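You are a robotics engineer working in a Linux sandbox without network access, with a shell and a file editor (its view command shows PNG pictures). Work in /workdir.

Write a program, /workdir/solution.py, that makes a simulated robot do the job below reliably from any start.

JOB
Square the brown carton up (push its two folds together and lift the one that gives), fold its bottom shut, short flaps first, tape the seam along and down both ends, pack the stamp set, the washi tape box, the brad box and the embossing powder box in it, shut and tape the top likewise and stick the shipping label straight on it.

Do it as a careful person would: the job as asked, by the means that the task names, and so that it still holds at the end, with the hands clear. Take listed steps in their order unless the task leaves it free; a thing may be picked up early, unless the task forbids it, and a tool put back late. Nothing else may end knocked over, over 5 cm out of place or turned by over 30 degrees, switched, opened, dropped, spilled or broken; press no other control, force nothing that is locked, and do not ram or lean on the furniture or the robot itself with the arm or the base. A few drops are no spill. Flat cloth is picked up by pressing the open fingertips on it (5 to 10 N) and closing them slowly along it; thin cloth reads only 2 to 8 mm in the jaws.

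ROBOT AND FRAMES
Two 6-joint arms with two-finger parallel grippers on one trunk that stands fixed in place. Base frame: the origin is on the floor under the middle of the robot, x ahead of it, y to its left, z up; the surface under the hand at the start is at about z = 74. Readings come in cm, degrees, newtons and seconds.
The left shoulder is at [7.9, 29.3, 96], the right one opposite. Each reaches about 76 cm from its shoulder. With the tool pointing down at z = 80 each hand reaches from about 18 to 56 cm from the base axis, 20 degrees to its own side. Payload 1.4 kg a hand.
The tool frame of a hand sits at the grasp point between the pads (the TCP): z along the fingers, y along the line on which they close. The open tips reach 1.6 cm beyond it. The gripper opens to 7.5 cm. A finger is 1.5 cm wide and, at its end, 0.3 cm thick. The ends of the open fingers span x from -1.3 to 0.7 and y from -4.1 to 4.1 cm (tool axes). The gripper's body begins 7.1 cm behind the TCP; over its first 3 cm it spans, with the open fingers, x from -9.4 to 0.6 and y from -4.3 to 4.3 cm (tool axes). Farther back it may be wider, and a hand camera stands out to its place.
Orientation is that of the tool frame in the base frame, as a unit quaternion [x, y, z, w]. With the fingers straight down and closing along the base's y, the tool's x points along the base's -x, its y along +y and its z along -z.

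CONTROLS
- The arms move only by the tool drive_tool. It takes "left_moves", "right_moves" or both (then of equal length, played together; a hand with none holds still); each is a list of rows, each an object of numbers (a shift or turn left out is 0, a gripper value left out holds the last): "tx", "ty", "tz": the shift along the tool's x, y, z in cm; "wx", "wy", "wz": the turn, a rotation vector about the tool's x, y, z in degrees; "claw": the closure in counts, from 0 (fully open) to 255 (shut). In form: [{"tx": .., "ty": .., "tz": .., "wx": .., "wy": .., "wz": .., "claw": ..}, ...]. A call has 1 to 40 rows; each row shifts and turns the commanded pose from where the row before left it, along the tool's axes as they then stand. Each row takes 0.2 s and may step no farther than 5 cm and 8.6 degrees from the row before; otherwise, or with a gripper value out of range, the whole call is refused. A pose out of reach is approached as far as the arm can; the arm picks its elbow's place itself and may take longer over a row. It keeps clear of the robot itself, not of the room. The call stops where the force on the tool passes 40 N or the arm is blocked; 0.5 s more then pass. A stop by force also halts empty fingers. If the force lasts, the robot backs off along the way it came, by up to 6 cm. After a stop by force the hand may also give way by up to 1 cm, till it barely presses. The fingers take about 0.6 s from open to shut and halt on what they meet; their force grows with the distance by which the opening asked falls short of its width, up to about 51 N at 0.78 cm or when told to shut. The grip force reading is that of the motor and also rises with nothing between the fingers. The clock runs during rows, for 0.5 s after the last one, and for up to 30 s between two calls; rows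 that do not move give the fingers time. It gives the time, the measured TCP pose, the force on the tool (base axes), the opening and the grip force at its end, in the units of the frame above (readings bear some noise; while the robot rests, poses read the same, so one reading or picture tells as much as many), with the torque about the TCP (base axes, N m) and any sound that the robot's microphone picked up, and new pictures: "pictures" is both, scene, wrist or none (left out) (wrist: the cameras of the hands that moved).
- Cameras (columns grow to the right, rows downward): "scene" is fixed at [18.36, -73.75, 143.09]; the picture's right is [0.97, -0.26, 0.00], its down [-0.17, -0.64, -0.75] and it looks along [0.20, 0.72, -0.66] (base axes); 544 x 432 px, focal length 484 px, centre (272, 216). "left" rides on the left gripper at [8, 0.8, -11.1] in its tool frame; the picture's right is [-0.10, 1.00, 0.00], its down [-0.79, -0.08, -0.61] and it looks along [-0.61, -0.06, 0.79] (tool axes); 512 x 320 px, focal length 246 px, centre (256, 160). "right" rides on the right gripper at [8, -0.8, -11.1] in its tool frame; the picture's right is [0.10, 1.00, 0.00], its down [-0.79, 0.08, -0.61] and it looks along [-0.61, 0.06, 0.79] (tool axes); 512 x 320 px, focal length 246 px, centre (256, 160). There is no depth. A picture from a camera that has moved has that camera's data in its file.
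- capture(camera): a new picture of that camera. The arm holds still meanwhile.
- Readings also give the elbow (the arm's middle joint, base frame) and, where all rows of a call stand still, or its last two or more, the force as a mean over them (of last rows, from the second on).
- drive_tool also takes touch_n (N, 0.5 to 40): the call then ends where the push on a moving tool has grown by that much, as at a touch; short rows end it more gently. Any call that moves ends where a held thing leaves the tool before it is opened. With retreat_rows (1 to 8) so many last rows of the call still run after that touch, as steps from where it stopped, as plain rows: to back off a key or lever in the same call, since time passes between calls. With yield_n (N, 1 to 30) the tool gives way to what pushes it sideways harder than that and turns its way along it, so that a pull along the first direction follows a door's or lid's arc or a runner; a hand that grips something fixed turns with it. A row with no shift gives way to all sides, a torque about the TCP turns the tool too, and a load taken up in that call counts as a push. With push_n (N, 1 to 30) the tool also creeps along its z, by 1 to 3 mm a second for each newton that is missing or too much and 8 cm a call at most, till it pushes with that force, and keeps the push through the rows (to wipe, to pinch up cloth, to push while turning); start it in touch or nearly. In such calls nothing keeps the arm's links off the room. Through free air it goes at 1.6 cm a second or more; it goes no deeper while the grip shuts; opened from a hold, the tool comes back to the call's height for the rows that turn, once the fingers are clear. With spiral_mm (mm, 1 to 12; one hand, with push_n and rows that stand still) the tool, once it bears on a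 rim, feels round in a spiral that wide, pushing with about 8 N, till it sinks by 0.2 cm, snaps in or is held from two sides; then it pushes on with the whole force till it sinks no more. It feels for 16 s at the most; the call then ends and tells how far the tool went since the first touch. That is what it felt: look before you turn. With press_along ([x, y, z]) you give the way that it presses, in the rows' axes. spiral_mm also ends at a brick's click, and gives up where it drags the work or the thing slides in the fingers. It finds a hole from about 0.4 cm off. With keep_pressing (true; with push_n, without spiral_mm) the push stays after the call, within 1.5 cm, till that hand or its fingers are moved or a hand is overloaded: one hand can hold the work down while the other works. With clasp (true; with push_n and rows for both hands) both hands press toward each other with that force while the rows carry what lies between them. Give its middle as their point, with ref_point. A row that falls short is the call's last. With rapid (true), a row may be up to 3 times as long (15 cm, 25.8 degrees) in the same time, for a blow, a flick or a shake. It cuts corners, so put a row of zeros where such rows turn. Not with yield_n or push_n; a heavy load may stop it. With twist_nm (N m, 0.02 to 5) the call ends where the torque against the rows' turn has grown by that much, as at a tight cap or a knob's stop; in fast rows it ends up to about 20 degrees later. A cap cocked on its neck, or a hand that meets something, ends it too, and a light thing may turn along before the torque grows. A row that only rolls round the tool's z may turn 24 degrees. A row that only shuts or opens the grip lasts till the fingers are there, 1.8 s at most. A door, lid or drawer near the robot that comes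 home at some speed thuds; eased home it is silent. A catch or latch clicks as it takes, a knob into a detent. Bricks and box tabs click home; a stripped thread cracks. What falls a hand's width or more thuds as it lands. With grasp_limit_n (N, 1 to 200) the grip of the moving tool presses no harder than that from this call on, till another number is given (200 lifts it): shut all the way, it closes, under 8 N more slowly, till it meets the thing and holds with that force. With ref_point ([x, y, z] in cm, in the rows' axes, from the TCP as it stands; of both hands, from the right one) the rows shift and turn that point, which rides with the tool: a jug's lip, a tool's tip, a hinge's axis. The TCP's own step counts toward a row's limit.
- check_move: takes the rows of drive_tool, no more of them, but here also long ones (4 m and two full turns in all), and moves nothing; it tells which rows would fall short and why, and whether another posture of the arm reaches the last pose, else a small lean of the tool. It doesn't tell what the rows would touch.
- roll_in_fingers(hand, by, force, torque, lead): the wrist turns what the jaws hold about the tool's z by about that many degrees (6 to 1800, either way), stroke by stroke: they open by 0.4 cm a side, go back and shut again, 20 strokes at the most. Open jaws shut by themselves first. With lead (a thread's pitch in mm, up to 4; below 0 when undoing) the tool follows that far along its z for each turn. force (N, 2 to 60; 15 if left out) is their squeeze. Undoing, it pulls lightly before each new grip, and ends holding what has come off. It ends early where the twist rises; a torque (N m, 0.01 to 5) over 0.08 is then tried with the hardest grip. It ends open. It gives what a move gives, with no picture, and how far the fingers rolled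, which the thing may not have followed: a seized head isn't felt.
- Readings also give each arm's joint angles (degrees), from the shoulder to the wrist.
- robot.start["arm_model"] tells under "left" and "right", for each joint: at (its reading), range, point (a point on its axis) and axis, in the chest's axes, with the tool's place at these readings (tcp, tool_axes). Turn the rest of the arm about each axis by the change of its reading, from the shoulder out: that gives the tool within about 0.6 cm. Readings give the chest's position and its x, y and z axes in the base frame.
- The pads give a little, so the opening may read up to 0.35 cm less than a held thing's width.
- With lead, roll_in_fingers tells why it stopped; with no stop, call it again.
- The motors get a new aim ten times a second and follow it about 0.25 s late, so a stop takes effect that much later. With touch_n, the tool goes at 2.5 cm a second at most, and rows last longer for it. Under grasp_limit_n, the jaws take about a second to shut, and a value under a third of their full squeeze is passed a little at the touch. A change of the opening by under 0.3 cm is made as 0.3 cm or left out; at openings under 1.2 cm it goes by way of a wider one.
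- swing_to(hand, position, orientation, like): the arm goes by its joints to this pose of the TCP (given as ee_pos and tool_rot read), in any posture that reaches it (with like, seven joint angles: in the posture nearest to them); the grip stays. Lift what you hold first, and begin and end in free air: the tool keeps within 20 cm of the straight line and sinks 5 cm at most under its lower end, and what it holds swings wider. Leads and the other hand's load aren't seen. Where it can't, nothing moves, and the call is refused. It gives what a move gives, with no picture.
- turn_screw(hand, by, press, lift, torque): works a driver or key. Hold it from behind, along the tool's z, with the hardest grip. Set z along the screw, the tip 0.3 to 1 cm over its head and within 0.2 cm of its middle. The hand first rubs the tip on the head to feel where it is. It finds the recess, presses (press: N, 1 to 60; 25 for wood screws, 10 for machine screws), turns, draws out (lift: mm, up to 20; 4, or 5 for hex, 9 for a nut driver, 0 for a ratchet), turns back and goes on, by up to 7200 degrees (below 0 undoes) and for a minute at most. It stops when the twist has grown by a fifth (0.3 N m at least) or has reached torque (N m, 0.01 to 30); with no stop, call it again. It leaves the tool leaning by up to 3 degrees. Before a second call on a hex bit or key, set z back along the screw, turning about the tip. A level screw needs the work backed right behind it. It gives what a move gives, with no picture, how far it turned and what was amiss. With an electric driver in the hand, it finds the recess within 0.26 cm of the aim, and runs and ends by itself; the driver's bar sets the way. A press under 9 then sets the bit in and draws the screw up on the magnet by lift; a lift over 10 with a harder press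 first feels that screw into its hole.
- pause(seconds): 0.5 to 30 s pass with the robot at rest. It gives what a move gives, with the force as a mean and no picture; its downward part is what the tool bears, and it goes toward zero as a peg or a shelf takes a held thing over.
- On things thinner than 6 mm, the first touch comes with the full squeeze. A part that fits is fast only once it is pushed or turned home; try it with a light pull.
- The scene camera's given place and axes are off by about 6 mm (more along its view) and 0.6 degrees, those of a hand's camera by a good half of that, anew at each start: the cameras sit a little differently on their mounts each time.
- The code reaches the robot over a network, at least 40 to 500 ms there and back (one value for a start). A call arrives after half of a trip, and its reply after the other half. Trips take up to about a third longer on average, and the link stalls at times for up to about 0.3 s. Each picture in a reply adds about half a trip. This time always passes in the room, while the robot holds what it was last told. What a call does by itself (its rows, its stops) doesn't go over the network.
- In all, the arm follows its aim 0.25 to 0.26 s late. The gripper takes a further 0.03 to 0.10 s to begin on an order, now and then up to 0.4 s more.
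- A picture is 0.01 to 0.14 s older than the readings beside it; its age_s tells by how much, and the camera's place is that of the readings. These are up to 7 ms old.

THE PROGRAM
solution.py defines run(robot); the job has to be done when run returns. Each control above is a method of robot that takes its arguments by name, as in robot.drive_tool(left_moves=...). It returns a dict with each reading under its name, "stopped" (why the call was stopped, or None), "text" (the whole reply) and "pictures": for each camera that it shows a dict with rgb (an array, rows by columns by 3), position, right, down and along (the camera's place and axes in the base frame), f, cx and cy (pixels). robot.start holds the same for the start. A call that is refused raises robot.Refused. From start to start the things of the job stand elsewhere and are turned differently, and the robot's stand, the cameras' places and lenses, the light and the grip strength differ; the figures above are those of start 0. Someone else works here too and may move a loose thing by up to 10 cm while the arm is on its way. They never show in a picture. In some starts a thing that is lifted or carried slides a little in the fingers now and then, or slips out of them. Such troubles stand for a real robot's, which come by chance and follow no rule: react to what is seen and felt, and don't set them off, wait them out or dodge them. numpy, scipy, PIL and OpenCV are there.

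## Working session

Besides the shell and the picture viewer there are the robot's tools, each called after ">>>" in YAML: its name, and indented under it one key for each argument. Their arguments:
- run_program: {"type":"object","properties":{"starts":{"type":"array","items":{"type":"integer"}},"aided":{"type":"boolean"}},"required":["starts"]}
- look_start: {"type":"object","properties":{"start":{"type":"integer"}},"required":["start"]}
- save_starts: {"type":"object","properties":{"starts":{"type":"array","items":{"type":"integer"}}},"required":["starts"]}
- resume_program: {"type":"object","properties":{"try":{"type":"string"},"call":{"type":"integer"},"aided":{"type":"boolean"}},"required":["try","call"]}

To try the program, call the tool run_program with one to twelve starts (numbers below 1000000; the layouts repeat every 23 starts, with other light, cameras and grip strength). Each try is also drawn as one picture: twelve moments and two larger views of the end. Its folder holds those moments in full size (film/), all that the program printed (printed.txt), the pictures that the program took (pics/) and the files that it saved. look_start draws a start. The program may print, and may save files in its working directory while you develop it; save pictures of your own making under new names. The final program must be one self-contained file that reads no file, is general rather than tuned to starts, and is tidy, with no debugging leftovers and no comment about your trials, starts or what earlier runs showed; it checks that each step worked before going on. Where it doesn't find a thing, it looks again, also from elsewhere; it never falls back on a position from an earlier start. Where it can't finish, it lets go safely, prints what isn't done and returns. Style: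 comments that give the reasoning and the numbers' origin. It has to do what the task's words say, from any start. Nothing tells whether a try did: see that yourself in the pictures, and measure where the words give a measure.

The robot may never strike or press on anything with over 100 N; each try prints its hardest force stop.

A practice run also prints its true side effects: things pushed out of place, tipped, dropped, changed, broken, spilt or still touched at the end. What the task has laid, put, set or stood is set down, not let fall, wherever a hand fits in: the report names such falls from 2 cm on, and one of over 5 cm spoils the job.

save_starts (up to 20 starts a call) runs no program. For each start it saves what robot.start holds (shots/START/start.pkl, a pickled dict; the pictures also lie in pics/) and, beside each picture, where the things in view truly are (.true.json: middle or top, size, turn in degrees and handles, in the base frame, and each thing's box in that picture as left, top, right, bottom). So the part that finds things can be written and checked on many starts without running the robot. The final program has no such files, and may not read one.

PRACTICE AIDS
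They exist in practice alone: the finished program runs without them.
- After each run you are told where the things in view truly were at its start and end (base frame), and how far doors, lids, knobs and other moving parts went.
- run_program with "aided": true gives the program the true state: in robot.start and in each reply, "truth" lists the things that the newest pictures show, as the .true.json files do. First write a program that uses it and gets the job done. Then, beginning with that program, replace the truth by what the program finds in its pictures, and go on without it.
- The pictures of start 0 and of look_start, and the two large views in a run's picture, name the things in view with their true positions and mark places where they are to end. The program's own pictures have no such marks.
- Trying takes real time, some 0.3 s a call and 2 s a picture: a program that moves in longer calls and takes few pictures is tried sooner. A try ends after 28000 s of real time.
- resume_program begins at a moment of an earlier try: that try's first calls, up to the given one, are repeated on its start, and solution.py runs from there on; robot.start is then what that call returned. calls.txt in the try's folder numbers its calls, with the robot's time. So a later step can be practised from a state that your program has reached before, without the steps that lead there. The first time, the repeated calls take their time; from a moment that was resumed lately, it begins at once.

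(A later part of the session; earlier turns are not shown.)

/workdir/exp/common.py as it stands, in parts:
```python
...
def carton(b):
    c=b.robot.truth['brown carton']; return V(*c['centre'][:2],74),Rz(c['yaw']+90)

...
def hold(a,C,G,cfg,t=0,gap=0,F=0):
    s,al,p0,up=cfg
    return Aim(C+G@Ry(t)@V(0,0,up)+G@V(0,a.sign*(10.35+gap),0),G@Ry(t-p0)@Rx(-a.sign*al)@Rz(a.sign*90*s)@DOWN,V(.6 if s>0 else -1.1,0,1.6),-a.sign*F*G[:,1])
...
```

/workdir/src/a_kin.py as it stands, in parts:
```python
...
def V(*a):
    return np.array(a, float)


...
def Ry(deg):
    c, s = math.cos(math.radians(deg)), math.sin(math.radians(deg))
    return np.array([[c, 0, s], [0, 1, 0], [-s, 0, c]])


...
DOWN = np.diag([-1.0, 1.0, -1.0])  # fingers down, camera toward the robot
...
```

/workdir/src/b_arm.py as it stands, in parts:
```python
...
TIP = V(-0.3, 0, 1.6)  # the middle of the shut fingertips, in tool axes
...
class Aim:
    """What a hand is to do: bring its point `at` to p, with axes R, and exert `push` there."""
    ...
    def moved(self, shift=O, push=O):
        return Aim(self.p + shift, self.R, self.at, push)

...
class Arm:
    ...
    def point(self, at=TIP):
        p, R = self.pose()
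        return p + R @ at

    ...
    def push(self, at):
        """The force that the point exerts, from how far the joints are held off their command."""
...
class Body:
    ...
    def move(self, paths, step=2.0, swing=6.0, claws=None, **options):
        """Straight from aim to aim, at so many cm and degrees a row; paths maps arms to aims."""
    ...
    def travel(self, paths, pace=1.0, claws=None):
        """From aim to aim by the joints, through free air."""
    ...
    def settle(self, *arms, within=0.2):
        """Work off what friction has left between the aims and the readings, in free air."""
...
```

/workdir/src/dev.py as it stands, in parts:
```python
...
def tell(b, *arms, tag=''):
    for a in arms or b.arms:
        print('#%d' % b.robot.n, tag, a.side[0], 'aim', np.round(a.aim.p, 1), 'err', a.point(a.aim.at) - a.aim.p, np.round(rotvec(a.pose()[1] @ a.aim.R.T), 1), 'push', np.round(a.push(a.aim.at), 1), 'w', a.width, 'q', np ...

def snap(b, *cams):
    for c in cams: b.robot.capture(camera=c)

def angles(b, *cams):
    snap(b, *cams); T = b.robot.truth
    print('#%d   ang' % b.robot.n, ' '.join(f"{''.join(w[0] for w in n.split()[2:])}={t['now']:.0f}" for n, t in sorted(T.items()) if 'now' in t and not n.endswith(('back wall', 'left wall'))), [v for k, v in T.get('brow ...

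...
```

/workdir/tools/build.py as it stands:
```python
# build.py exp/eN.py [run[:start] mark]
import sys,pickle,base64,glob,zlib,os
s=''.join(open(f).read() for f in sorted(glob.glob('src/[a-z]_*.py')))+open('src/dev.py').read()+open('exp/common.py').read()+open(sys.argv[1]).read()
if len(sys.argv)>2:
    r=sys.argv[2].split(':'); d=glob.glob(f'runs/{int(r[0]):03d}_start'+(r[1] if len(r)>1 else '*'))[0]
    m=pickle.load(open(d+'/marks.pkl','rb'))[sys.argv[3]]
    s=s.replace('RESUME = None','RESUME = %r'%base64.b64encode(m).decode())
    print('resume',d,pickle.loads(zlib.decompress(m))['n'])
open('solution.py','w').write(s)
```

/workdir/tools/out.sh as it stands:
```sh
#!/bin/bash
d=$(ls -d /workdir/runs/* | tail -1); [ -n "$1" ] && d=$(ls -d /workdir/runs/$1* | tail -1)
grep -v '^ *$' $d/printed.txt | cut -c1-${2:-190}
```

View /workdir/v/a.png

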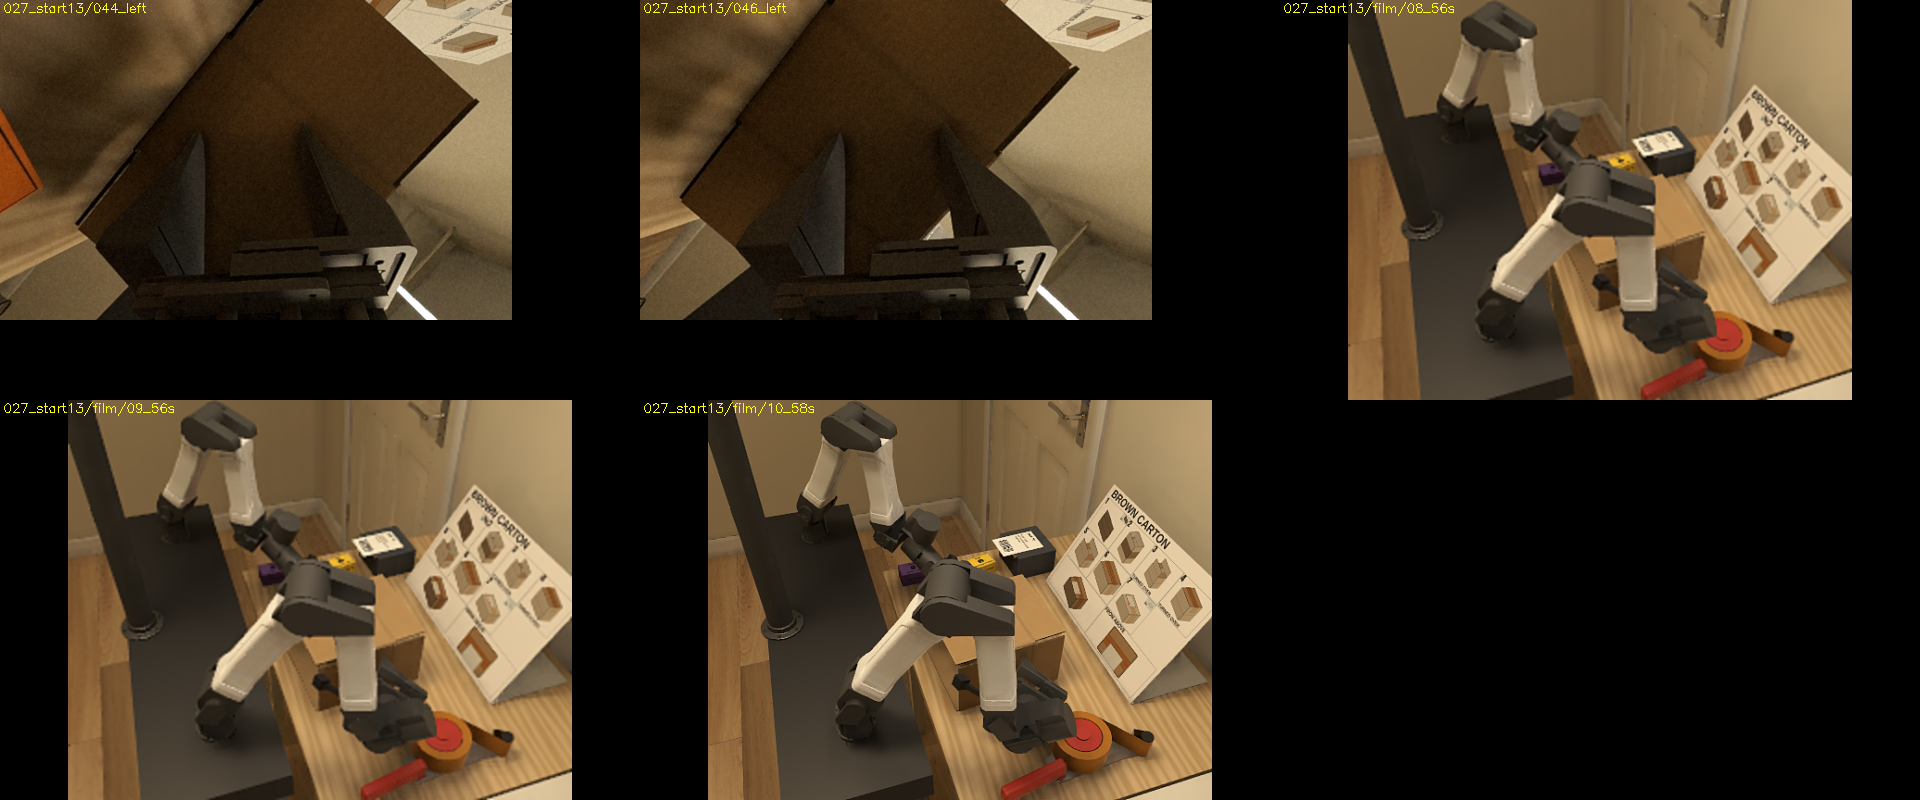

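```bash
cd /workdir && cat > exp/e11.py <<'E'
def main(b):
    L,R=b.arms
    A={a:a.aim for a in b.arms}
    def go(s,step,F=1):
        b.move({a:A[a].moved(s,A[a].push*F) for a in b.arms},step=step); angles(b,'left')
    go(2*Z,3)
    go(2*Z+3*X,4); go(2*Z,4)
    go(2*Z+2*X,.1); go(2*Z,.1)
    go(2*Z+2*Y,1)
    for i in range(4):
        b.move({a:[A[a].moved(s*Z+2*Y,A[a].push) for s in (5,1)*5] for a in b.arms},step=2)
E
python tools/build.py exp/e11.py 27 clamped
```

```text
resume runs/027_start13 34
```

>>> resume_program:
  try: "027_start13"
  call: 34
  aided: true

```text
start 13: the program ran to its end; ended at 54 s after 8 calls; force stops 0; side effects: order box right is still touched; picture: runs/028_start13/film.png
truly, at the start (base frame, cm): brown carton middle [36.8, -6.3, 74.2], turned -91.0 degrees; stamp set middle [31.6, 10.8, 75.5], turned -42.0 degrees; brown carton inside top [32.6, -6.2, 81.3], turned -91.0 degrees; washi tape box middle [28.4, 20.3, 75.9], turned 1.0 degrees; brad box middle [46.5, 8.0, 75.2], turned 86.0 degrees; embossing powder box middle [46.3, 18.0, 75.7], turned 12.0 degrees; shipping label middle [56.2, 17.2, 81.5], turned -87.0 degrees; brown carton left bottom flap middle [28.9, -3.1, 74.8], turned to 0.0 degrees (shut 90.0, open 0.0); brown carton front bottom flap middle [28.4, -6.1, 74.2], turned to 0.0 degrees (shut 90.0, open 0.0); brown carton back bottom flap middle [28.1, -20.1, 75.1], turned to 0.0 degrees (shut 90.0, open 0.0); brown carton left wall middle [36.9, -3.3, 74.8], turned to 2.0 degrees (shut 90.0, open 0.0); brown carton right bottom flap middle [28.4, -23.1, 74.4], turned to -0.0 degrees (shut 90.0, open 0.0); brown carton back wall middle [36.5, -20.3, 75.1], turned to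 178.0 degrees (shut 90.0, open 0.0); brown carton right wall middle [36.4, -23.3, 74.4], turned to 2.0 degrees (shut 90.0, open 0.0); brown carton left top flap middle [44.9, -3.5, 74.8], turned to 0.0 degrees (shut 90.0, open 0.0); brown carton front top flap middle [45.2, -6.5, 74.2], turned to 0.0 degrees (shut 90.0, open 0.0)
truly, at the end (base frame, cm): brown carton middle [38.9, -13.1, 74.2], turned -87.0 degrees; stamp set middle [31.6, 10.8, 75.5], turned -42.0 degrees; washi tape box middle [28.4, 20.3, 75.9], turned 1.0 degrees; embossing powder box middle [46.3, 18.0, 75.7], turned 12.0 degrees; shipping label middle [56.2, 17.2, 81.5], turned -87.0 degrees; brown carton right wall middle [39.4, -23.3, 81.4], turned to 90.0 degrees (shut 90.0, open 0.0); brown carton left wall middle [38.4, -2.9, 81.4], turned to 90.0 degrees (shut 90.0, open 0.0); brown carton left bottom flap middle [30.4, -3.3, 81.4], turned to 0.0 degrees (shut 90.0, open 0.0); brown carton right bottom flap middle [31.4, -23.6, 81.3], turned to -0.0 degrees (shut 90.0, open 0.0); brown carton right top flap middle [47.4, -22.9, 81.3], turned to -0.0 degrees (shut 90.0, open 0.0); brown carton left top flap middle [46.4, -2.6, 81.4], turned to 1.4 degrees (shut 90.0, open 0.0); brown carton back wall middle [38.9, -13.1, 88.5], turned to 90.0 degrees (shut 90.0, open 0.0); brown carton back bottom flap middle [30.5, -13.5, 88.5], turned to 0.0 degrees (shut 90.0, open 0.0); brown carton front bottom flap middle [30.5, -13.5, 74.2], turned to 0.0 degrees (shut 90.0, open 0.0); brown carton back top flap middle [47.3, -12.7, 88.6], turned to -0.4 degrees (shut 90.0, open 0.0); brown carton front top flap middle [47.3, -12.7, 74.2], turned to 0.1 degrees (shut 90.0, open 0.0)
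truly, parts that move: brown carton left bottom flap turns from 90 (shut) to 0 (open) degrees: 0 at the start, 0 to 0 on the way, 0 at the end; brown carton front bottom flap turns from 90 (shut) to 0 (open) degrees: 0 at the start, 0 to 0 on the way, 0 at the end; brown carton back bottom flap turns from 90 (shut) to 0 (open) degrees: 0 at the start, 0 to 0 on the way, 0 at the end; brown carton left wall turns from 90 (shut) to 0 (open) degrees: 2 at the start, 2 to 90.5 on the way, 90 at the end; brown carton right bottom flap turns from 90 (shut) to 0 (open) degrees: -0 at the start, -0 to -0 on the way, -0 at the end; brown carton back wall turns from 90 (shut) to 0 (open) degrees: 178 at the start, 89.6 to 178 on the way, 90 at the end; brown carton right wall turns from 90 (shut) to 0 (open) degrees: 2 at the start, 2 to 90.4 on the way, 90 at the end; brown carton left top flap turns from 90 (shut) to 0 (open) degrees: 0 at the start, 0 to 1.4 on the way, 1.4 at the end
lbf=0 ltf=1 rbf=-0 rtf=-0 rw=90 [[37.5, -13.6, 74.2], -86.0, 0]
#38   ang bbf=0 btf=-0 fbf=0 ftf=0 lbf=0 ltf=1 rbf=-0 rtf=-0 rw=90 [[38.9, -13.6, 74.2], -86.0, 0]
   >>#39 ['stopped in row 1 (left hand): the arm was blocked (hand on something outside); the commanded pose is now the measured one']
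          ~~^^^^^^^
  File "solution.py", line 527, in go
    b.move({a:A[a].moved(s,A[a].push*F) for a in b.arms},step=step); angles(b,'left')
    ~~~~~~^^^^^^^^^^^^^^^^^^^^^^^^^^^^^^^^^^^^^^^^^^^^^^^^^^^^^^^^^
  File "solution.py", line 317, in move
    self.send(commands, claws, **options)
    ~~~~~~~~~^^^^^^^^^^^^^^^^^^^^^^^^^^^^
  File "solution.py", line 280, in send
    self.play(poses, claws, **options)
    ~~~~~~~~~^^^^^^^^^^^^^^^^^^^^^^^^^
  File "solution.py", line 301, in play
    raise Stopped(reply["stopped"] or "a pose is out of reach")
<run_path>.Stopped: stopped in row 1 (left hand): the arm was blocked (hand on something outside); the commanded pose is now the measured one
```

```bash
cd /workdir && tools/out.sh; python - <<'E'
import cv2,glob,numpy as np
f=sorted(glob.glob('runs/028*/film/*'))
ims=[cv2.imread(x)[150:360,170:400] for x in f]
ims=[cv2.resize(i,None,fx=1.3,fy=1.3) for i in ims]
cv2.imwrite('v/a.png',np.vstack([np.hstack(ims[:6]),np.hstack(ims[6:12])])); print(f)
E
```

```text
#36   ang bbf=0 btf=-0 fbf=0 ftf=0 lbf=0 ltf=1 rbf=-0 rtf=-0 rw=90 [[37.5, -13.6, 74.2], -86.0, 0]
#38   ang bbf=0 btf=-0 fbf=0 ftf=0 lbf=0 ltf=1 rbf=-0 rtf=-0 rw=90 [[38.9, -13.6, 74.2], -86.0, 0]
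   >>#39 ['stopped in row 1 (left hand): the arm was blocked (hand on something outside); the commanded pose is now the measured one']
          ~~^^^^^^^
  File "solution.py", line 527, in go
    b.move({a:A[a].moved(s,A[a].push*F) for a in b.arms},step=step); angles(b,'left')
    ~~~~~~^^^^^^^^^^^^^^^^^^^^^^^^^^^^^^^^^^^^^^^^^^^^^^^^^^^^^^^^^
  File "solution.py", line 317, in move
    self.send(commands, claws, **options)
    ~~~~~~~~~^^^^^^^^^^^^^^^^^^^^^^^^^^^^
  File "solution.py", line 280, in send
    self.play(poses, claws, **options)
    ~~~~~~~~~^^^^^^^^^^^^^^^^^^^^^^^^^
  File "solution.py", line 301, in play
    raise Stopped(reply["stopped"] or "a pose is out of reach")
<run_path>.Stopped: stopped in row 1 (left hand): the arm was blocked (hand on something outside); the commanded pose is now the measured one
['runs/028_start13/film/00_32s.png', 'runs/028_start13/film/01_32s.png', 'runs/028_start13/film/02_39s.png', 'runs/028_start13/film/03_39s.png', 'runs/028_start13/film/04_45s.png', 'runs/028_start13/film/05_45s.png', 'runs/028_start13/film/06_50s.png', 'runs/028_start13/film/07_50s.png', 'runs/028_start13/film/08_53s.png', 'runs/028_start13/film/09_53s.png', 'runs/028_start13/film/10_54s.png', 'runs/028_start13/film/11_54s.png']
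```

View /workdir/v/a.png

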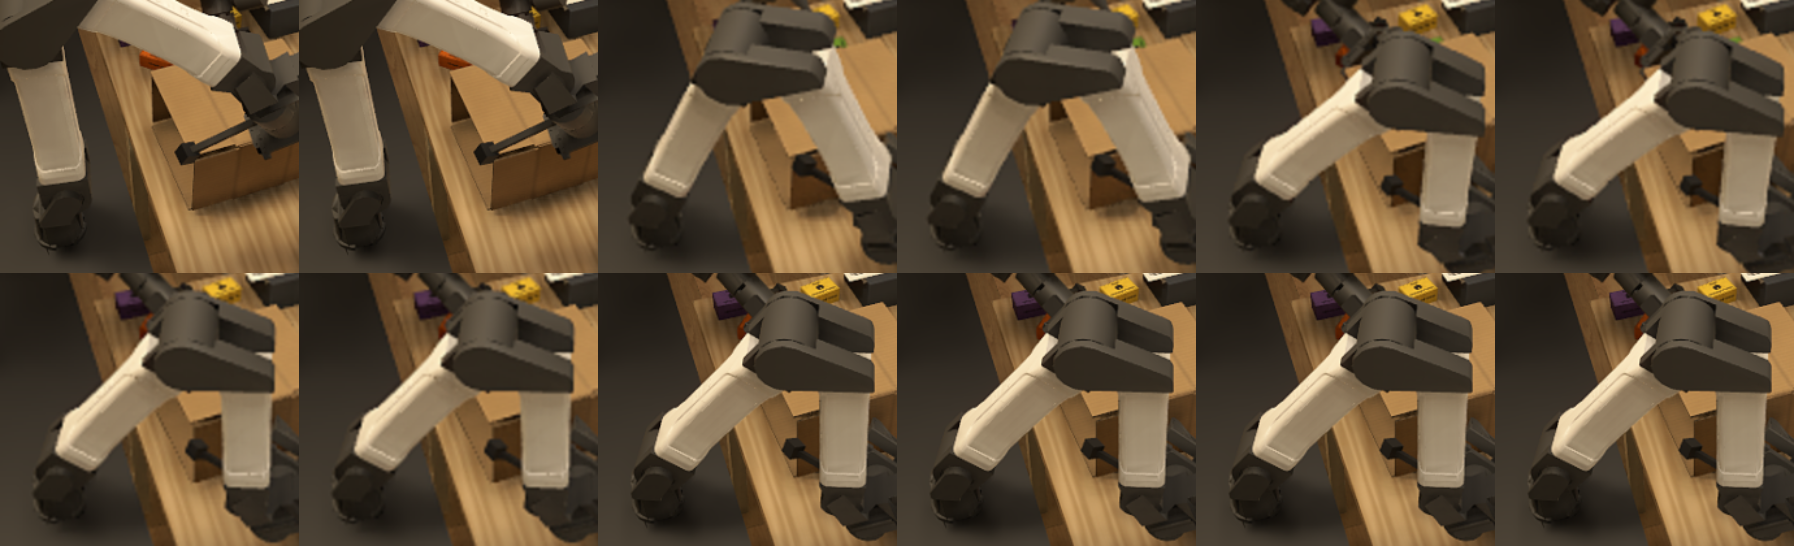

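```bash
cd /workdir && cat > exp/e11.py <<'E'
def main(b):
    L,R=b.arms
    A={a:a.aim for a in b.arms}
    def go(s,step,F=.5):
        b.move({a:A[a].moved(s,A[a].push*F) for a in b.arms},step=step); snap(b,'left'); T=b.robot.truth; print(s,step,F,T['brown carton left wall']['centre'],T['brown carton right wall']['centre'],L.point(A[L].at),R.point(A[R].at))
    go(2*Z,3)
    go(2*Z+2*X,2); go(2*Z,2)
    go(2*Z+2*X,.5); go(2*Z,.5)
    go(2*Z+2*X,.1); go(2*Z,.1)
    go(2*Z,1,.2)
    go(2*Z+2*X,2,.2); go(2*Z,2,.2)
E
python tools/build.py exp/e11.py 27 clamped
```

```text
resume runs/027_start13 34
```

>>> resume_program:
  try: "027_start13"
  call: 34
  aided: true

```text
start 13: the program ran to its end; ended at 72 s after 20 calls; force stops 0; side effects: order box right is still touched; order box left is still touched; order box left top is still touched; picture: runs/029_start13/film.png
truly, at the start (base frame, cm): brown carton middle [36.8, -6.3, 74.2], turned -91.0 degrees; stamp set middle [31.6, 10.8, 75.5], turned -42.0 degrees; brown carton inside top [32.6, -6.2, 81.3], turned -91.0 degrees; washi tape box middle [28.4, 20.3, 75.9], turned 1.0 degrees; brad box middle [46.5, 8.0, 75.2], turned 86.0 degrees; embossing powder box middle [46.3, 18.0, 75.7], turned 12.0 degrees; shipping label middle [56.2, 17.2, 81.5], turned -87.0 degrees; brown carton left bottom flap middle [28.9, -3.1, 74.8], turned to 0.0 degrees (shut 90.0, open 0.0); brown carton front bottom flap middle [28.4, -6.1, 74.2], turned to 0.0 degrees (shut 90.0, open 0.0); brown carton back bottom flap middle [28.1, -20.1, 75.1], turned to 0.0 degrees (shut 90.0, open 0.0); brown carton left wall middle [36.9, -3.3, 74.8], turned to 2.0 degrees (shut 90.0, open 0.0);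 brown carton right bottom flap middle [28.4, -23.1, 74.4], turned to -0.0 degrees (shut 90.0, open 0.0); brown carton back wall middle [36.5, -20.3, 75.1], turned to 178.0 degrees (shut 90.0, open 0.0); brown carton right wall middle [36.4, -23.3, 74.4], turned to 2.0 degrees (shut 90.0, open 0.0); brown carton left top flap middle [44.9, -3.5, 74.8], turned to 0.0 degrees (shut 90.0, open 0.0); brown carton front top flap middle [45.2, -6.5, 74.2], turned to 0.0 degrees (shut 90.0, open 0.0)
truly, at the end (base frame, cm): brown carton middle [36.2, -13.3, 74.2], turned -84.0 degrees; stamp set middle [31.6, 10.8, 75.5], turned -42.0 degrees; washi tape box middle [28.4, 20.3, 75.9], turned 1.0 degrees; embossing powder box middle [46.3, 18.0, 75.7], turned 12.0 degrees; shipping label middle [56.2, 17.2, 81.5], turned -87.0 degrees; brown carton right wall middle [37.2, -23.6, 81.4], turned to 88.6 degrees (shut 90.0, open 0.0); brown carton left wall middle [35.2, -3.3, 81.4], turned to 88.6 degrees (shut 90.0, open 0.0); brown carton left top flap middle [43.1, -2.6, 81.4], turned to 1.4 degrees (shut 90.0, open 0.0); brown carton right top flap middle [45.1, -22.8, 81.3], turned to -0.0 degrees (shut 90.0, open 0.0); brown carton right bottom flap middle [29.2, -24.4, 81.3], turned to -0.0 degrees (shut 90.0, open 0.0); brown carton left bottom flap middle [27.2, -4.1, 81.4], turned to 0.0 degrees (shut 90.0, open 0.0); brown carton back wall middle [36.2, -13.6, 88.5], turned to 91.4 degrees (shut 90.0, open 0.0); brown carton back top flap middle [44.5, -12.7, 88.6], turned to -0.4 degrees (shut 90.0, open 0.0); brown carton front top flap middle [44.5, -12.4, 74.2], turned to 0.0 degrees (shut 90.0, open 0.0); brown carton back bottom flap middle [27.8, -14.4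, 88.5], turned to 0.0 degrees (shut 90.0, open 0.0); brown carton front bottom flap middle [27.8, -14.1, 74.2], turned to 0.1 degrees (shut 90.0, open 0.0)
truly, parts that move: brown carton left bottom flap turns from 90 (shut) to 0 (open) degrees: 0 at the start, 0 to 0 on the way, 0 at the end; brown carton front bottom flap turns from 90 (shut) to 0 (open) degrees: 0 at the start, 0 to 0.1 on the way, 0.1 at the end; brown carton back bottom flap turns from 90 (shut) to 0 (open) degrees: 0 at the start, 0 to 0 on the way, 0 at the end; brown carton left wall turns from 90 (shut) to 0 (open) degrees: 2 at the start, 2 to 90.9 on the way, 88.6 at the end; brown carton right bottom flap turns from 90 (shut) to 0 (open) degrees: -0 at the start, -0 to -0 on the way, -0 at the end; brown carton back wall turns from 90 (shut) to 0 (open) degrees: 178 at the start, 89.1 to 178 on the way, 91.4 at the end; brown carton right wall turns from 90 (shut) to 0 (open) degrees: 2 at the start, 2 to 90.9 on the way, 88.6 at the end; brown carton left top flap turns from 90 (shut) to 0 (open) degrees: 0 at the start, 0 to 1.4 on the way, 1.4 at the end
[0. 0. 2.] 3 0.5 [36.7, -3.3, 81.4] [38.2, -23.6, 81.4] [37.09 -3.68 81.96] [ 37.78 -24.03  81.67]
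[2. 0. 2.] 2 0.5 [37.2, -3.5, 81.4] [38.7, -23.9, 81.4] [39.01 -3.89 82.25] [ 40.15 -24.09  82.04]
[0. 0. 2.] 2 0.5 [37.2, -3.0, 81.4] [38.4, -23.3, 81.4] [37.01 -3.48 81.52] [ 37.81 -23.75  81.57]
[2. 0. 2.] 0.5 0.5 [37.1, -3.4, 81.4] [38.7, -23.7, 81.4] [39.03 -3.74 82.15] [ 40.1  -24.02  82.  ]
[0. 0. 2.] 0.5 0.5 [37.2, -3.0, 81.4] [38.4, -23.3, 81.4] [37.03 -3.49 81.59] [ 37.84 -23.72  81.65]
[2. 0. 2.] 0.1 0.5 [37.1, -3.5, 81.4] [38.8, -23.8, 81.4] [38.99 -3.79 82.11] [ 40.04 -24.13  81.9 ]
[0. 0. 2.] 0.1 0.5 [37.2, -3.1, 81.4] [38.3, -23.5, 81.4] [37.07 -3.64 81.82] [ 37.91 -23.87  81.67]
[0. 0. 2.] 1 0.2 [37.2, -3.1, 81.4] [38.4, -23.5, 81.4] [37.11 -3.48 81.83] [ 37.9  -23.94  81.69]
[2. 0. 2.] 2 0.2 [37.2, -3.5, 81.4] [38.8, -23.8, 81.4] [39.12 -3.63 82.09] [ 40.01 -24.12  82.04]
[0. 0. 2.] 2 0.2 [35.2, -3.3, 81.4] [37.2, -23.6, 81.4] [37.08 -3.46 81.78] [ 37.83 -23.96  81.62]
```

```bash
cd /workdir && cat > exp/e11.py <<'E'
def main(b):
    L,R=b.arms
    C,G=carton(b); C=C+7.35*Z
    b.move({L:L.aim.moved(4*Y+9*Z),R:R.aim.moved(-7*Y)})
    b.move({L:Aim(V(33,12,95),DOWN),R:R.aim.moved(4*Z)})
    for name,Rt,at,w in (('up closed',DOWN,TIP,0),('up open',DOWN,TIP,6),('pitch closed',Ry(-42)@DOWN,V(.6,0,1.6),0),('pitch open',Ry(-42)@DOWN,V(.6,0,1.6),6)):
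        C,G=carton(b); th=b.robot.truth['brown carton right wall']['now']
        a=Aim(V(*b.robot.truth['brown carton back wall']['centre'])+.18*Z,G@Rt,at)
        b.move({R:a.moved(3*Z)},claws={R:w}); b.settle(R); b.move({R:[a.moved(O,-Z),a.moved(O,-3*Z)]},step=.5); print(name); angles(b,'right')
        b.move({R:a.moved(3*G[:,1]*(1 if w else -1),-3*Z)},step=.5); tell(b,R); angles(b,'right')
        b.move({R:[R.aim.moved(),R.aim.moved(3*Z)]},step=.5); angles(b,'right')
E
python tools/build.py exp/e11.py 23 square
```

```text
resume runs/023_start13 24
```

>>> resume_program:
  try: "023_start13"
  call: 24
  aided: true

```text
start 13: the program ran to its end; ended at 83 s after 37 calls; force stops 0; side effects: none; picture: runs/030_start13/film.png
truly, at the start (base frame, cm): brown carton middle [36.8, -6.3, 74.2], turned -91.0 degrees; stamp set middle [31.6, 10.8, 75.5], turned -42.0 degrees; brown carton inside top [32.6, -6.2, 81.3], turned -91.0 degrees; washi tape box middle [28.4, 20.3, 75.9], turned 1.0 degrees; brad box middle [46.5, 8.0, 75.2], turned 86.0 degrees; embossing powder box middle [46.3, 18.0, 75.7], turned 12.0 degrees; shipping label middle [56.2, 17.2, 81.5], turned -87.0 degrees; brown carton left bottom flap middle [28.9, -3.1, 74.8], turned to 0.0 degrees (shut 90.0, open 0.0); brown carton front bottom flap middle [28.4, -6.1, 74.2], turned to 0.0 degrees (shut 90.0, open 0.0); brown carton back bottom flap middle [28.1, -20.1, 75.1], turned to 0.0 degrees (shut 90.0, open 0.0); brown carton left wall middle [36.9, -3.3, 74.8], turned to 2.0 degrees (shut 90.0, open 0.0); brown carton right bottom flap middle [28.4, -23.1, 74.4], turned to -0.0 degrees (shut 90.0, open 0.0); brown carton back wall middle [36.5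, -20.3, 75.1], turned to 178.0 degrees (shut 90.0, open 0.0); brown carton right wall middle [36.4, -23.3, 74.4], turned to 2.0 degrees (shut 90.0, open 0.0); brown carton left top flap middle [44.9, -3.5, 74.8], turned to 0.0 degrees (shut 90.0, open 0.0); brown carton front top flap middle [45.2, -6.5, 74.2], turned to 0.0 degrees (shut 90.0, open 0.0)
truly, at the end (base frame, cm): brown carton middle [37.6, -11.0, 74.2], turned -87.0 degrees; stamp set middle [31.6, 10.8, 75.5], turned -42.0 degrees; washi tape box middle [28.4, 20.3, 75.9], turned 1.0 degrees; brad box middle [46.5, 8.0, 75.2], turned 86.0 degrees; embossing powder box middle [46.3, 18.0, 75.7], turned 12.0 degrees; shipping label middle [56.2, 17.2, 81.5], turned -87.0 degrees; brown carton back wall middle [37.9, -16.2, 87.6], turned to 111.8 degrees (shut 90.0, open 0.0); brown carton back bottom flap middle [29.5, -16.6, 87.6], turned to 0.0 degrees (shut 90.0, open 0.0); brown carton back top flap middle [46.2, -15.7, 87.6], turned to -0.4 degrees (shut 90.0, open 0.0); brown carton right wall middle [38.3, -23.7, 80.8], turned to 68.2 degrees (shut 90.0, open 0.0); brown carton right bottom flap middle [30.3, -24.2, 80.8], turned to -0.0 degrees (shut 90.0, open 0.0); brown carton left wall middle [37.2, -3.4, 80.9], turned to 68.2 degrees (shut 90.0, open 0.0); brown carton right top flap middle [46.3, -23.3, 80.8], turned to -0.0 degrees (shut 90.0, open 0.0); brown carton left bottom flap middle [29.2, -3.8, 80.9], turned to 0.0 degrees (shut 90.0, open 0.0); brown carton left top flap middle [45.2, -3.1, 80.9], turned to 1.4 degrees (shut 90.0, open 0.0); brown carton front bottom flap middle [29.2, -11.4, 74.2], turned to 0.0 degrees (shut 90.0, open 0.0)
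truly, parts that move: brown carton left bottom flap turns from 90 (shut) to 0 (open) degrees: 0 at the start, 0 to 0 on the way, 0 at the end; brown carton front bottom flap turns from 90 (shut) to 0 (open) degrees: 0 at the start, 0 to 0 on the way, 0 at the end; brown carton back bottom flap turns from 90 (shut) to 0 (open) degrees: 0 at the start, 0 to 0 on the way, 0 at the end; brown carton left wall turns from 90 (shut) to 0 (open) degrees: 2 at the start, 2 to 84.5 on the way, 68.2 at the end; brown carton right bottom flap turns from 90 (shut) to 0 (open) degrees: -0 at the start, -0 to -0 on the way, -0 at the end; brown carton back wall turns from 90 (shut) to 0 (open) degrees: 178 at the start, 95.5 to 178 on the way, 111.8 at the end; brown carton right wall turns from 90 (shut) to 0 (open) degrees: 2 at the start, 2 to 84.5 on the way, 68.2 at the end; brown carton left top flap turns from 90 (shut) to 0 (open) degrees: 0 at the start, 0 to 1.4 on the way, 1.4 at the end
 -13.9, 74.2], -87.0, 0]
#44   ang bbf=0 btf=-0 fbf=0 ftf=0 lbf=0 ltf=1 rbf=-0 rtf=-0 rw=84 [[37.5, -13.9, 74.2], -87.0, 0]
pitch closed
#49   ang bbf=0 btf=-0 fbf=0 ftf=0 lbf=0 ltf=1 rbf=-0 rtf=-0 rw=84 [[37.5, -13.9, 74.2], -87.0, 0]
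#50  r aim [ 37.7 -18.2  88.7] err [-0.73 -0.27 -0.77] [-0.9  1.8  0.1] push [-0.   0.1 -1.6] w 0.0 q [ 24  -1 132  17 104  14]
#51   ang bbf=0 btf=-0 fbf=0 ftf=0 lbf=0 ltf=1 rbf=-0 rtf=-0 rw=72 [[37.5, -13.9, 74.2], -87.0, 0]
#53   ang bbf=0 btf=-0 fbf=0 ftf=0 lbf=0 ltf=1 rbf=-0 rtf=-0 rw=72 [[37.5, -13.9, 74.2], -87.0, 0]
pitch open
#57   ang bbf=0 btf=-0 fbf=0 ftf=0 lbf=0 ltf=1 rbf=-0 rtf=-0 rw=70 [[37.5, -13.8, 74.2], -87.0, 0]
#58  r aim [ 37.5 -15.3  88. ] err [-0.22 -0.83 -0.25] [-1.4  0.5 -1.2] push [ 0.   1.2 -2.9] w 5.96 q [ 29   2 129  17 108  19]
#59   ang bbf=0 btf=-0 fbf=0 ftf=0 lbf=0 ltf=1 rbf=-0 rtf=-0 rw=68 [[37.6, -11.0, 74.2], -87.0, 0]
#61   ang bbf=0 btf=-0 fbf=0 ftf=0 lbf=0 ltf=1 rbf=-0 rtf=-0 rw=68 [[37.6, -11.0, 74.2], -87.0, 0]
```

```bash
cd /workdir && tools/out.sh | sed 's/bbf.*rw/rw/'
```

```text
up closed
#32   ang rw=84 [[37.5, -13.9, 74.2], -87.0, 0]
#33  r aim [ 37.7 -18.2  88.7] err [ 0.14 -0.06 -0.83] [-0.8  0.   0.1] push [-0.1  0.1  1. ] w 0.0 q [18 32 82 72 91 13]
#34   ang rw=74 [[37.5, -13.9, 74.2], -87.0, 0]
#36   ang rw=74 [[37.5, -13.9, 74.2], -87.0, 0]
up open
#40   ang rw=74 [[37.5, -13.9, 74.2], -87.0, 0]
#41  r aim [ 37.4 -14.8  88.2] err [ 0.06 -0.18  0.21] [-0.1  0.3 -0.2] push [ 0.1  0.5 -4.6] w 5.98 q [22 34 78 74 90 17]
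#42   ang rw=84 [[37.5, -13.9, 74.2], -87.0, 0]
#44   ang rw=84 [[37.5, -13.9, 74.2], -87.0, 0]
pitch closed
#49   ang rw=84 [[37.5, -13.9, 74.2], -87.0, 0]
#50  r aim [ 37.7 -18.2  88.7] err [-0.73 -0.27 -0.77] [-0.9  1.8  0.1] push [-0.   0.1 -1.6] w 0.0 q [ 24  -1 132  17 104  14]
#51   ang rw=72 [[37.5, -13.9, 74.2], -87.0, 0]
#53   ang rw=72 [[37.5, -13.9, 74.2], -87.0, 0]
pitch open
#57   ang rw=70 [[37.5, -13.8, 74.2], -87.0, 0]
#58  r aim [ 37.5 -15.3  88. ] err [-0.22 -0.83 -0.25] [-1.4  0.5 -1.2] push [ 0.   1.2 -2.9] w 5.96 q [ 29   2 129  17 108  19]
#59   ang rw=68 [[37.6, -11.0, 74.2], -87.0, 0]
#61   ang rw=68 [[37.6, -11.0, 74.2], -87.0, 0]
```

```bash
cd /workdir && cat > exp/e11.py <<'E'
def main(b):
    L,R=b.arms
    b.move({L:L.aim.moved(1*Y+12*Z),R:R.aim.moved(-2*Y+8*Z)})
    b.move({L:Aim(V(33,12,95),DOWN),R:Aim(V(35,-20,95),DOWN)}); snap(b,'right')
    for name,P in (('left wall',V(0,3,.8)),('left flap',V(-8,3,.8)),('back wall',V(0,-8,1))):
        C,G=carton(b)
        a=Aim(C+G@P,G@DOWN)
        b.move({R:a.moved(8*Z)},claws={R:6}); b.move({R:[a.moved(O,-Z),a.moved(O,-5*Z)]},step=1); print(name); angles(b,'right')
        b.move({R:a.moved(3*G[:,0],-5*Z)},step=.5); tell(b,R); angles(b,'right')
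        b.move({R:a.moved(O,-5*Z)},step=.5); angles(b,'right')
        b.move({R:[R.aim.moved(),R.aim.moved(8*Z)]},step=1); angles(b,'right')
E
python tools/build.py exp/e11.py 21 x
```

```text
resume runs/021_start13 39
```

>>> resume_program:
  try: "021_start13"
  call: 39
  aided: true

```text
start 13: the program ran to its end; ended at 169 s after 30 calls; force stops 0; side effects: none; picture: runs/031_start13/film.png
truly, at the start (base frame, cm): brown carton middle [36.8, -6.3, 74.2], turned -91.0 degrees; stamp set middle [31.6, 10.8, 75.5], turned -42.0 degrees; brown carton inside top [32.6, -6.2, 81.3], turned -91.0 degrees; washi tape box middle [28.4, 20.3, 75.9], turned 1.0 degrees; brad box middle [46.5, 8.0, 75.2], turned 86.0 degrees; embossing powder box middle [46.3, 18.0, 75.7], turned 12.0 degrees; shipping label middle [56.2, 17.2, 81.5], turned -87.0 degrees; brown carton left bottom flap middle [28.9, -3.1, 74.8], turned to 0.0 degrees (shut 90.0, open 0.0); brown carton front bottom flap middle [28.4, -6.1, 74.2], turned to 0.0 degrees (shut 90.0, open 0.0); brown carton back bottom flap middle [28.1, -20.1, 75.1], turned to 0.0 degrees (shut 90.0, open 0.0); brown carton left wall middle [36.9, -3.3, 74.8], turned to 2.0 degrees (shut 90.0, open 0.0); brown carton right bottom flap middle [28.4, -23.1, 74.4], turned to -0.0 degrees (shut 90.0, open 0.0); brown carton back wall middle [36.5, -20.3, 75.1], turned to 178.0 degrees (shut 90.0, open 0.0); brown carton right wall middle [36.4, -23.3, 74.4], turned to 2.0 degrees (shut 90.0, open 0.0); brown carton left top flap middle [44.9, -3.5, 74.8], turned to 0.0 degrees (shut 90.0, open 0.0); brown carton front top flap middle [45.2, -6.5, 74.2], turned to 0.0 degrees (shut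 90.0, open 0.0)
truly, at the end (base frame, cm): brown carton middle [37.4, -12.4, 74.5], turned -89.0 degrees; stamp set middle [31.6, 10.8, 75.5], turned -42.0 degrees; brown carton inside top [32.9, -12.3, 81.6], turned -89.0 degrees; brad box middle [46.5, 8.0, 75.2], turned 86.0 degrees; embossing powder box middle [46.3, 18.0, 75.7], turned 12.0 degrees; shipping label middle [56.2, 17.2, 81.5], turned -87.0 degrees; brown carton back wall middle [37.4, -25.6, 79.6], turned to 161.9 degrees (shut 90.0, open 0.0); brown carton back top flap middle [45.7, -25.5, 79.9], turned to -1.3 degrees (shut 90.0, open 0.0); brown carton back bottom flap middle [29.0, -25.7, 79.4], turned to -0.9 degrees (shut 90.0, open 0.0); brown carton right wall middle [37.5, -29.1, 77.1], turned to 18.1 degrees (shut 90.0, open 0.0); brown carton left wall middle [37.2, -8.9, 77.0], turned to 18.1 degrees (shut 90.0, open 0.0); brown carton right top flap middle [45.4, -28.9, 77.4], turned to 1.7 degrees (shut 90.0, open 0.0); brown carton right bottom flap middle [29.5, -29.1, 76.9], turned to 1.2 degrees (shut 90.0, open 0.0); brown carton front top flap middle [45.7, -12.3, 74.8], turned to 0.0 degrees (shut 90.0, open 0.0); brown carton left top flap middle [45.2, -8.8, 77.2], turned to 0.0 degrees (shut 90.0, open 0.0); brown carton front bottom flap middle [29.0, -12.5, 74.4], turned to 1.6 degrees (shut 90.0, open 0.0)
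truly, parts that move: brown carton left bottom flap turns from 90 (shut) to 0 (open) degrees: 0 at the start, -4.5 to 0 on the way, -0.6 at the end; brown carton front bottom flap turns from 90 (shut) to 0 (open) degrees: 0 at the start, 0 to 5.2 on the way, 1.6 at the end; brown carton back bottom flap turns from 90 (shut) to 0 (open) degrees: 0 at the start, -0.9 to 0 on the way, -0.9 at the end; brown carton left wall turns from 90 (shut) to 0 (open) degrees: 2 at the start, 2 to 82.8 on the way, 18.1 at the end; brown carton right bottom flap turns from 90 (shut) to 0 (open) degrees: -0 at the start, -0 to 1.3 on the way, 1.2 at the end; brown carton back wall turns from 90 (shut) to 0 (open) degrees: 178 at the start, 97.2 to 178 on the way, 161.9 at the end; brown carton right wall turns from 90 (shut) to 0 (open) degrees: 2 at the start, 2 to 82.8 on the way, 18.1 at the end; brown carton left top flap turns from 90 (shut) to 0 (open) degrees: 0 at the start, 0 to 0 on the way, 0 at the end
=1 rtf=2 rw=2 [[37.2, -12.0, 77.0], -88.0, 16]
#55  r aim [32.3 -9.7 74.8] err [-3.02 -0.29  0.81] [-1.6  5.8 -0.4] push [ 3.6 -0.3 -7.8] w 6.01 q [ 34  40 100  51  88  30]
#56   ang bbf=-1 btf=-1 fbf=5 ftf=0 lbf=-4 ltf=0 rbf=1 rtf=2 rw=2 [[37.2, -12.0, 77.0], -88.0, 16]
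#58   ang bbf=-1 btf=-1 fbf=5 ftf=0 lbf=-4 ltf=0 rbf=1 rtf=2 rw=2 [[37.2, -12.0, 77.0], -88.0, 16]
#60   ang bbf=-1 btf=-1 fbf=1 ftf=0 lbf=-1 ltf=0 rbf=1 rtf=2 rw=18 [[37.4, -12.4, 74.5], -89.0, 2]
back wall
#63   ang bbf=-1 btf=-2 fbf=2 ftf=0 lbf=-1 ltf=0 rbf=1 rtf=2 rw=2 [[37.3, -11.9, 75.5], -89.0, 7]
#64  r aim [ 40.5 -20.3  75. ] err [-2.79 -0.09  2.47] [-2.   5.7 -0. ] push [  2.5   0.2 -16.1] w 6.01 q [15 45 87 60 91 12]
#65   ang bbf=-1 btf=-2 fbf=2 ftf=0 lbf=-1 ltf=0 rbf=1 rtf=2 rw=2 [[37.3, -11.9, 75.5], -89.0, 7]
#67   ang bbf=-1 btf=-2 fbf=2 ftf=0 lbf=-1 ltf=0 rbf=1 rtf=2 rw=2 [[37.3, -11.9, 75.5], -89.0, 7]
#69   ang bbf=-1 btf=-1 fbf=2 ftf=0 lbf=-1 ltf=0 rbf=1 rtf=2 rw=18 [[37.4, -12.4, 74.5], -89.0, 2]
```

```bash
cd /workdir && tools/out.sh | sed 's/bbf.*rw/rw/'
```

```text
left wall
#45   ang rw=2 [[37.4, -12.4, 75.6], -90.0, 8]
#46  r aim [ 40.5 -10.1  74.8] err [-2.54 -0.42  1.49] [-1.8  5.1 -0.5] push [  2.7   0.5 -10.7] w 6.01 q [27 53 74 64 89 25]
#47   ang rw=2 [[37.4, -12.4, 75.6], -89.0, 8]
#49   ang rw=2 [[37.4, -12.4, 75.6], -89.0, 8]
#51   ang rw=19 [[37.4, -12.6, 74.5], -89.0, 2]
left flap
#54   ang rw=2 [[37.2, -12.0, 77.0], -88.0, 16]
#55  r aim [32.3 -9.7 74.8] err [-3.02 -0.29  0.81] [-1.6  5.8 -0.4] push [ 3.6 -0.3 -7.8] w 6.01 q [ 34  40 100  51  88  30]
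#56   ang rw=2 [[37.2, -12.0, 77.0], -88.0, 16]
#58   ang rw=2 [[37.2, -12.0, 77.0], -88.0, 16]
#60   ang rw=18 [[37.4, -12.4, 74.5], -89.0, 2]
back wall
#63   ang rw=2 [[37.3, -11.9, 75.5], -89.0, 7]
#64  r aim [ 40.5 -20.3  75. ] err [-2.79 -0.09  2.47] [-2.   5.7 -0. ] push [  2.5   0.2 -16.1] w 6.01 q [15 45 87 60 91 12]
#65   ang rw=2 [[37.3, -11.9, 75.5], -89.0, 7]
#67   ang rw=2 [[37.3, -11.9, 75.5], -89.0, 7]
#69   ang rw=18 [[37.4, -12.4, 74.5], -89.0, 2]
```

```bash
cd /workdir && cat > exp/e11.py <<'E'
def main(b):
    L,R=b.arms
    b.move({L:L.aim.moved(4*Y+9*Z),R:R.aim.moved(-7*Y)})
    for name,cl,cr,w in (('s0 closed',(0,35,0,0),(0,35,0,0),0),('s1 closed',(-1,56,20,0),(1,45,30,0),0),('s1 open',(-1,56,20,0),(1,45,30,0),5)):
        snap(b,'scene'); C,G=carton(b); C=C+7.35*Z-.9*G[:,1]*0
        cfg={L:cl,R:cr}
        def H(C,G,t=0,gap=0,F=0): return {a:hold(a,C,G,cfg[a],t,gap,F) for a in b.arms}
        b.travel(H(C+7*Z,G,0,4),claws={L:w,R:w})
        b.move(H(C,G,0,2)); b.settle(L,R)
        b.move(H(C,G),step=.7); b.move(H(C,G,0,0,5),step=.5); print(name)
        for dz in (-2.5,2.5,0):
            b.move(H(C+dz*Z,G,0,0,5),step=.7); snap(b,'scene'); print(dz,[(a.point(a.aim.at)-a.aim.p,a.push(a.aim.at)) for a in b.arms],b.robot.truth['brown carton']['centre'],b.robot.truth['brown carton right wall']['now'])
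        b.move(H(C,G,0,0,0),step=.7); b.move(H(C,G,0,2,0),step=.7); b.move(H(C+7*Z,G,0,4))
E
python tools/build.py exp/e11.py 23 square; python tools/dry.py 13 | grep '!!'
```

```text
resume runs/023_start13 24
```

>>> resume_program:
  try: "023_start13"
  call: 24
  aided: true

```text
start 13: the program ran to its end; ended at 95 s after 49 calls; force stops 0; side effects: none; picture: runs/032_start13/film.png
truly, at the start (base frame, cm): brown carton middle [36.8, -6.3, 74.2], turned -91.0 degrees; stamp set middle [31.6, 10.8, 75.5], turned -42.0 degrees; brown carton inside top [32.6, -6.2, 81.3], turned -91.0 degrees; washi tape box middle [28.4, 20.3, 75.9], turned 1.0 degrees; brad box middle [46.5, 8.0, 75.2], turned 86.0 degrees; embossing powder box middle [46.3, 18.0, 75.7], turned 12.0 degrees; shipping label middle [56.2, 17.2, 81.5], turned -87.0 degrees; brown carton left bottom flap middle [28.9, -3.1, 74.8], turned to 0.0 degrees (shut 90.0, open 0.0); brown carton front bottom flap middle [28.4, -6.1, 74.2], turned to 0.0 degrees (shut 90.0, open 0.0); brown carton back bottom flap middle [28.1, -20.1, 75.1], turned to 0.0 degrees (shut 90.0, open 0.0); brown carton left wall middle [36.9, -3.3, 74.8], turned to 2.0 degrees (shut 90.0, open 0.0); brown carton right bottom flap middle [28.4, -23.1, 74.4], turned to -0.0 degrees (shut 90.0, open 0.0); brown carton back wall middle [36.5, -20.3, 75.1], turned to 178.0 degrees (shut 90.0, open 0.0); brown carton right wall middle [36.4, -23.3, 74.4], turned to 2.0 degrees (shut 90.0, open 0.0); brown carton left top flap middle [44.9, -3.5, 74.8], turned to 0.0 degrees (shut 90.0, open 0.0); brown carton front top flap middle [45.2, -6.5, 74.2], turned to 0.0 degrees (shut 90.0, open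 0.0)
truly, at the end (base frame, cm): brown carton middle [39.6, 2.3, 75.7], turned -96.0 degrees; stamp set middle [32.0, 14.5, 75.5], turned -7.0 degrees; brown carton inside top [35.3, 1.6, 82.8], turned -96.0 degrees; brad box middle [47.3, 12.7, 75.2], turned 85.0 degrees; embossing powder box middle [46.4, 18.5, 75.7], turned 10.0 degrees; shipping label middle [56.2, 17.2, 81.5], turned -87.0 degrees; brown carton left bottom flap middle [32.1, 6.9, 81.0], turned to 1.1 degrees (shut 90.0, open 0.0); brown carton left wall middle [40.0, 6.0, 81.0], turned to 37.7 degrees (shut 90.0, open 0.0); brown carton back wall middle [38.2, -10.0, 82.8], turned to 142.3 degrees (shut 90.0, open 0.0); brown carton right wall middle [37.8, -13.8, 77.6], turned to 37.7 degrees (shut 90.0, open 0.0); brown carton left top flap middle [48.0, 5.1, 81.0], turned to 0.9 degrees (shut 90.0, open 0.0); brown carton front bottom flap middle [31.3, 3.2, 75.7], turned to -0.1 degrees (shut 90.0, open 0.0); brown carton back top flap middle [46.6, -10.9, 82.9], turned to -0.4 degrees (shut 90.0, open 0.0); brown carton back bottom flap middle [29.9, -9.1, 82.8], turned to 0.0 degrees (shut 90.0, open 0.0); brown carton right top flap middle [45.8, -14.6, 77.6], turned to 0.7 degrees (shut 90.0, open 0.0); brown carton right bottom flap middle [29.9, -12.9, 77.5], turned to -0.0 degrees (shut 90.0, open 0.0)
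truly, parts that move: brown carton left bottom flap turns from 90 (shut) to 0 (open) degrees: 0 at the start, 0 to 1.8 on the way, 1.1 at the end; brown carton front bottom flap turns from 90 (shut) to 0 (open) degrees: 0 at the start, -0.1 to 0.1 on the way, -0.1 at the end; brown carton back bottom flap turns from 90 (shut) to 0 (open) degrees: 0 at the start, 0 to 0 on the way, 0 at the end; brown carton left wall turns from 90 (shut) to 0 (open) degrees: 2 at the start, 2 to 85.1 on the way, 37.7 at the end; brown carton right bottom flap turns from 90 (shut) to 0 (open) degrees: -0 at the start, -0 to -0 on the way, -0 at the end; brown carton back wall turns from 90 (shut) to 0 (open) degrees: 178 at the start, 94.9 to 178 on the way, 142.3 at the end; brown carton right wall turns from 90 (shut) to 0 (open) degrees: 2 at the start, 2 to 85.1 on the way, 37.7 at the end; brown carton left top flap turns from 90 (shut) to 0 (open) degrees: 0 at the start, 0 to 1.4 on the way, 0.9 at the end
9,  0.53]), array([-0.54,  3.72, -1.09]))] [37.2, -11.3, 75.4] 64.8
s1 closed
-2.5 [(array([ 0.63, -2.07,  2.67]), array([ 0.04, -1.13, -1.14])), (array([-0.96,  0.95, -0.05]), array([-0.96,  0.39,  1.31]))] [37.0, -8.5, 75.2] 50.7
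2.5 [(array([-0.04, -1.64,  1.62]), array([ 0.33, -0.94,  0.04])), (array([-1.02,  1.01, -0.12]), array([-0.65,  0.27,  1.28]))] [36.2, -7.7, 76.0] 55.8
0 [(array([ 0.42, -2.07,  2.67]), array([ 0.27, -1.09, -1.32])), (array([-0.86,  1.05,  0.15]), array([-1.6 , -0.45,  1.44]))] [36.4, -6.3, 75.2] 48.3
s1 open
-2.5 [(array([ 0.41, -2.  ,  2.17]), array([-0.06,  0.27, -0.51])), (array([-1.12,  1.21,  0.57]), array([-0.48, -0.73,  0.11]))] [39.5, 1.6, 75.7] 15.8
2.5 [(array([-0.33, -1.53,  1.42]), array([ 0.72, -0.83, -0.41])), (array([-1.13,  1.27,  0.6 ]), array([-0.92, -1.33,  0.25]))] [39.5, 1.6, 75.7] 37.8
0 [(array([-0.13, -1.72,  1.71]), array([ 0.02,  0.3 , -0.45])), (array([-1.11,  1.33,  0.56]), array([-0.44, -1.59,  0.42]))] [39.6, 2.2, 75.7] 27.4
```

```bash
cd /workdir && tools/out.sh 032 260 | head -5 | sed 's/array//g'
```

```text
s0 closed
-2.5 [(([0.04, 0.13, 0.41]), ([ 0.63, -7.12, -2.55])), (([0.16, 0.12, 0.67]), ([-0.2 ,  5.48, -1.96]))] [37.4, -11.9, 74.2] 73.3
2.5 [(([ 0.47, -1.24,  0.86]), ([-0.21, -2.28, -0.32])), (([-0.17,  0.96,  0.17]), ([-0.42,  2.41,  0.33]))] [37.2, -11.1, 76.5] 58.0
0 [(([-0.  , -0.54,  1.2 ]), ([ 0.92, -6.06, -2.94])), (([-0.09,  0.69,  0.53]), ([-0.54,  3.72, -1.09]))] [37.2, -11.3, 75.4] 64.8
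s1 closed
```

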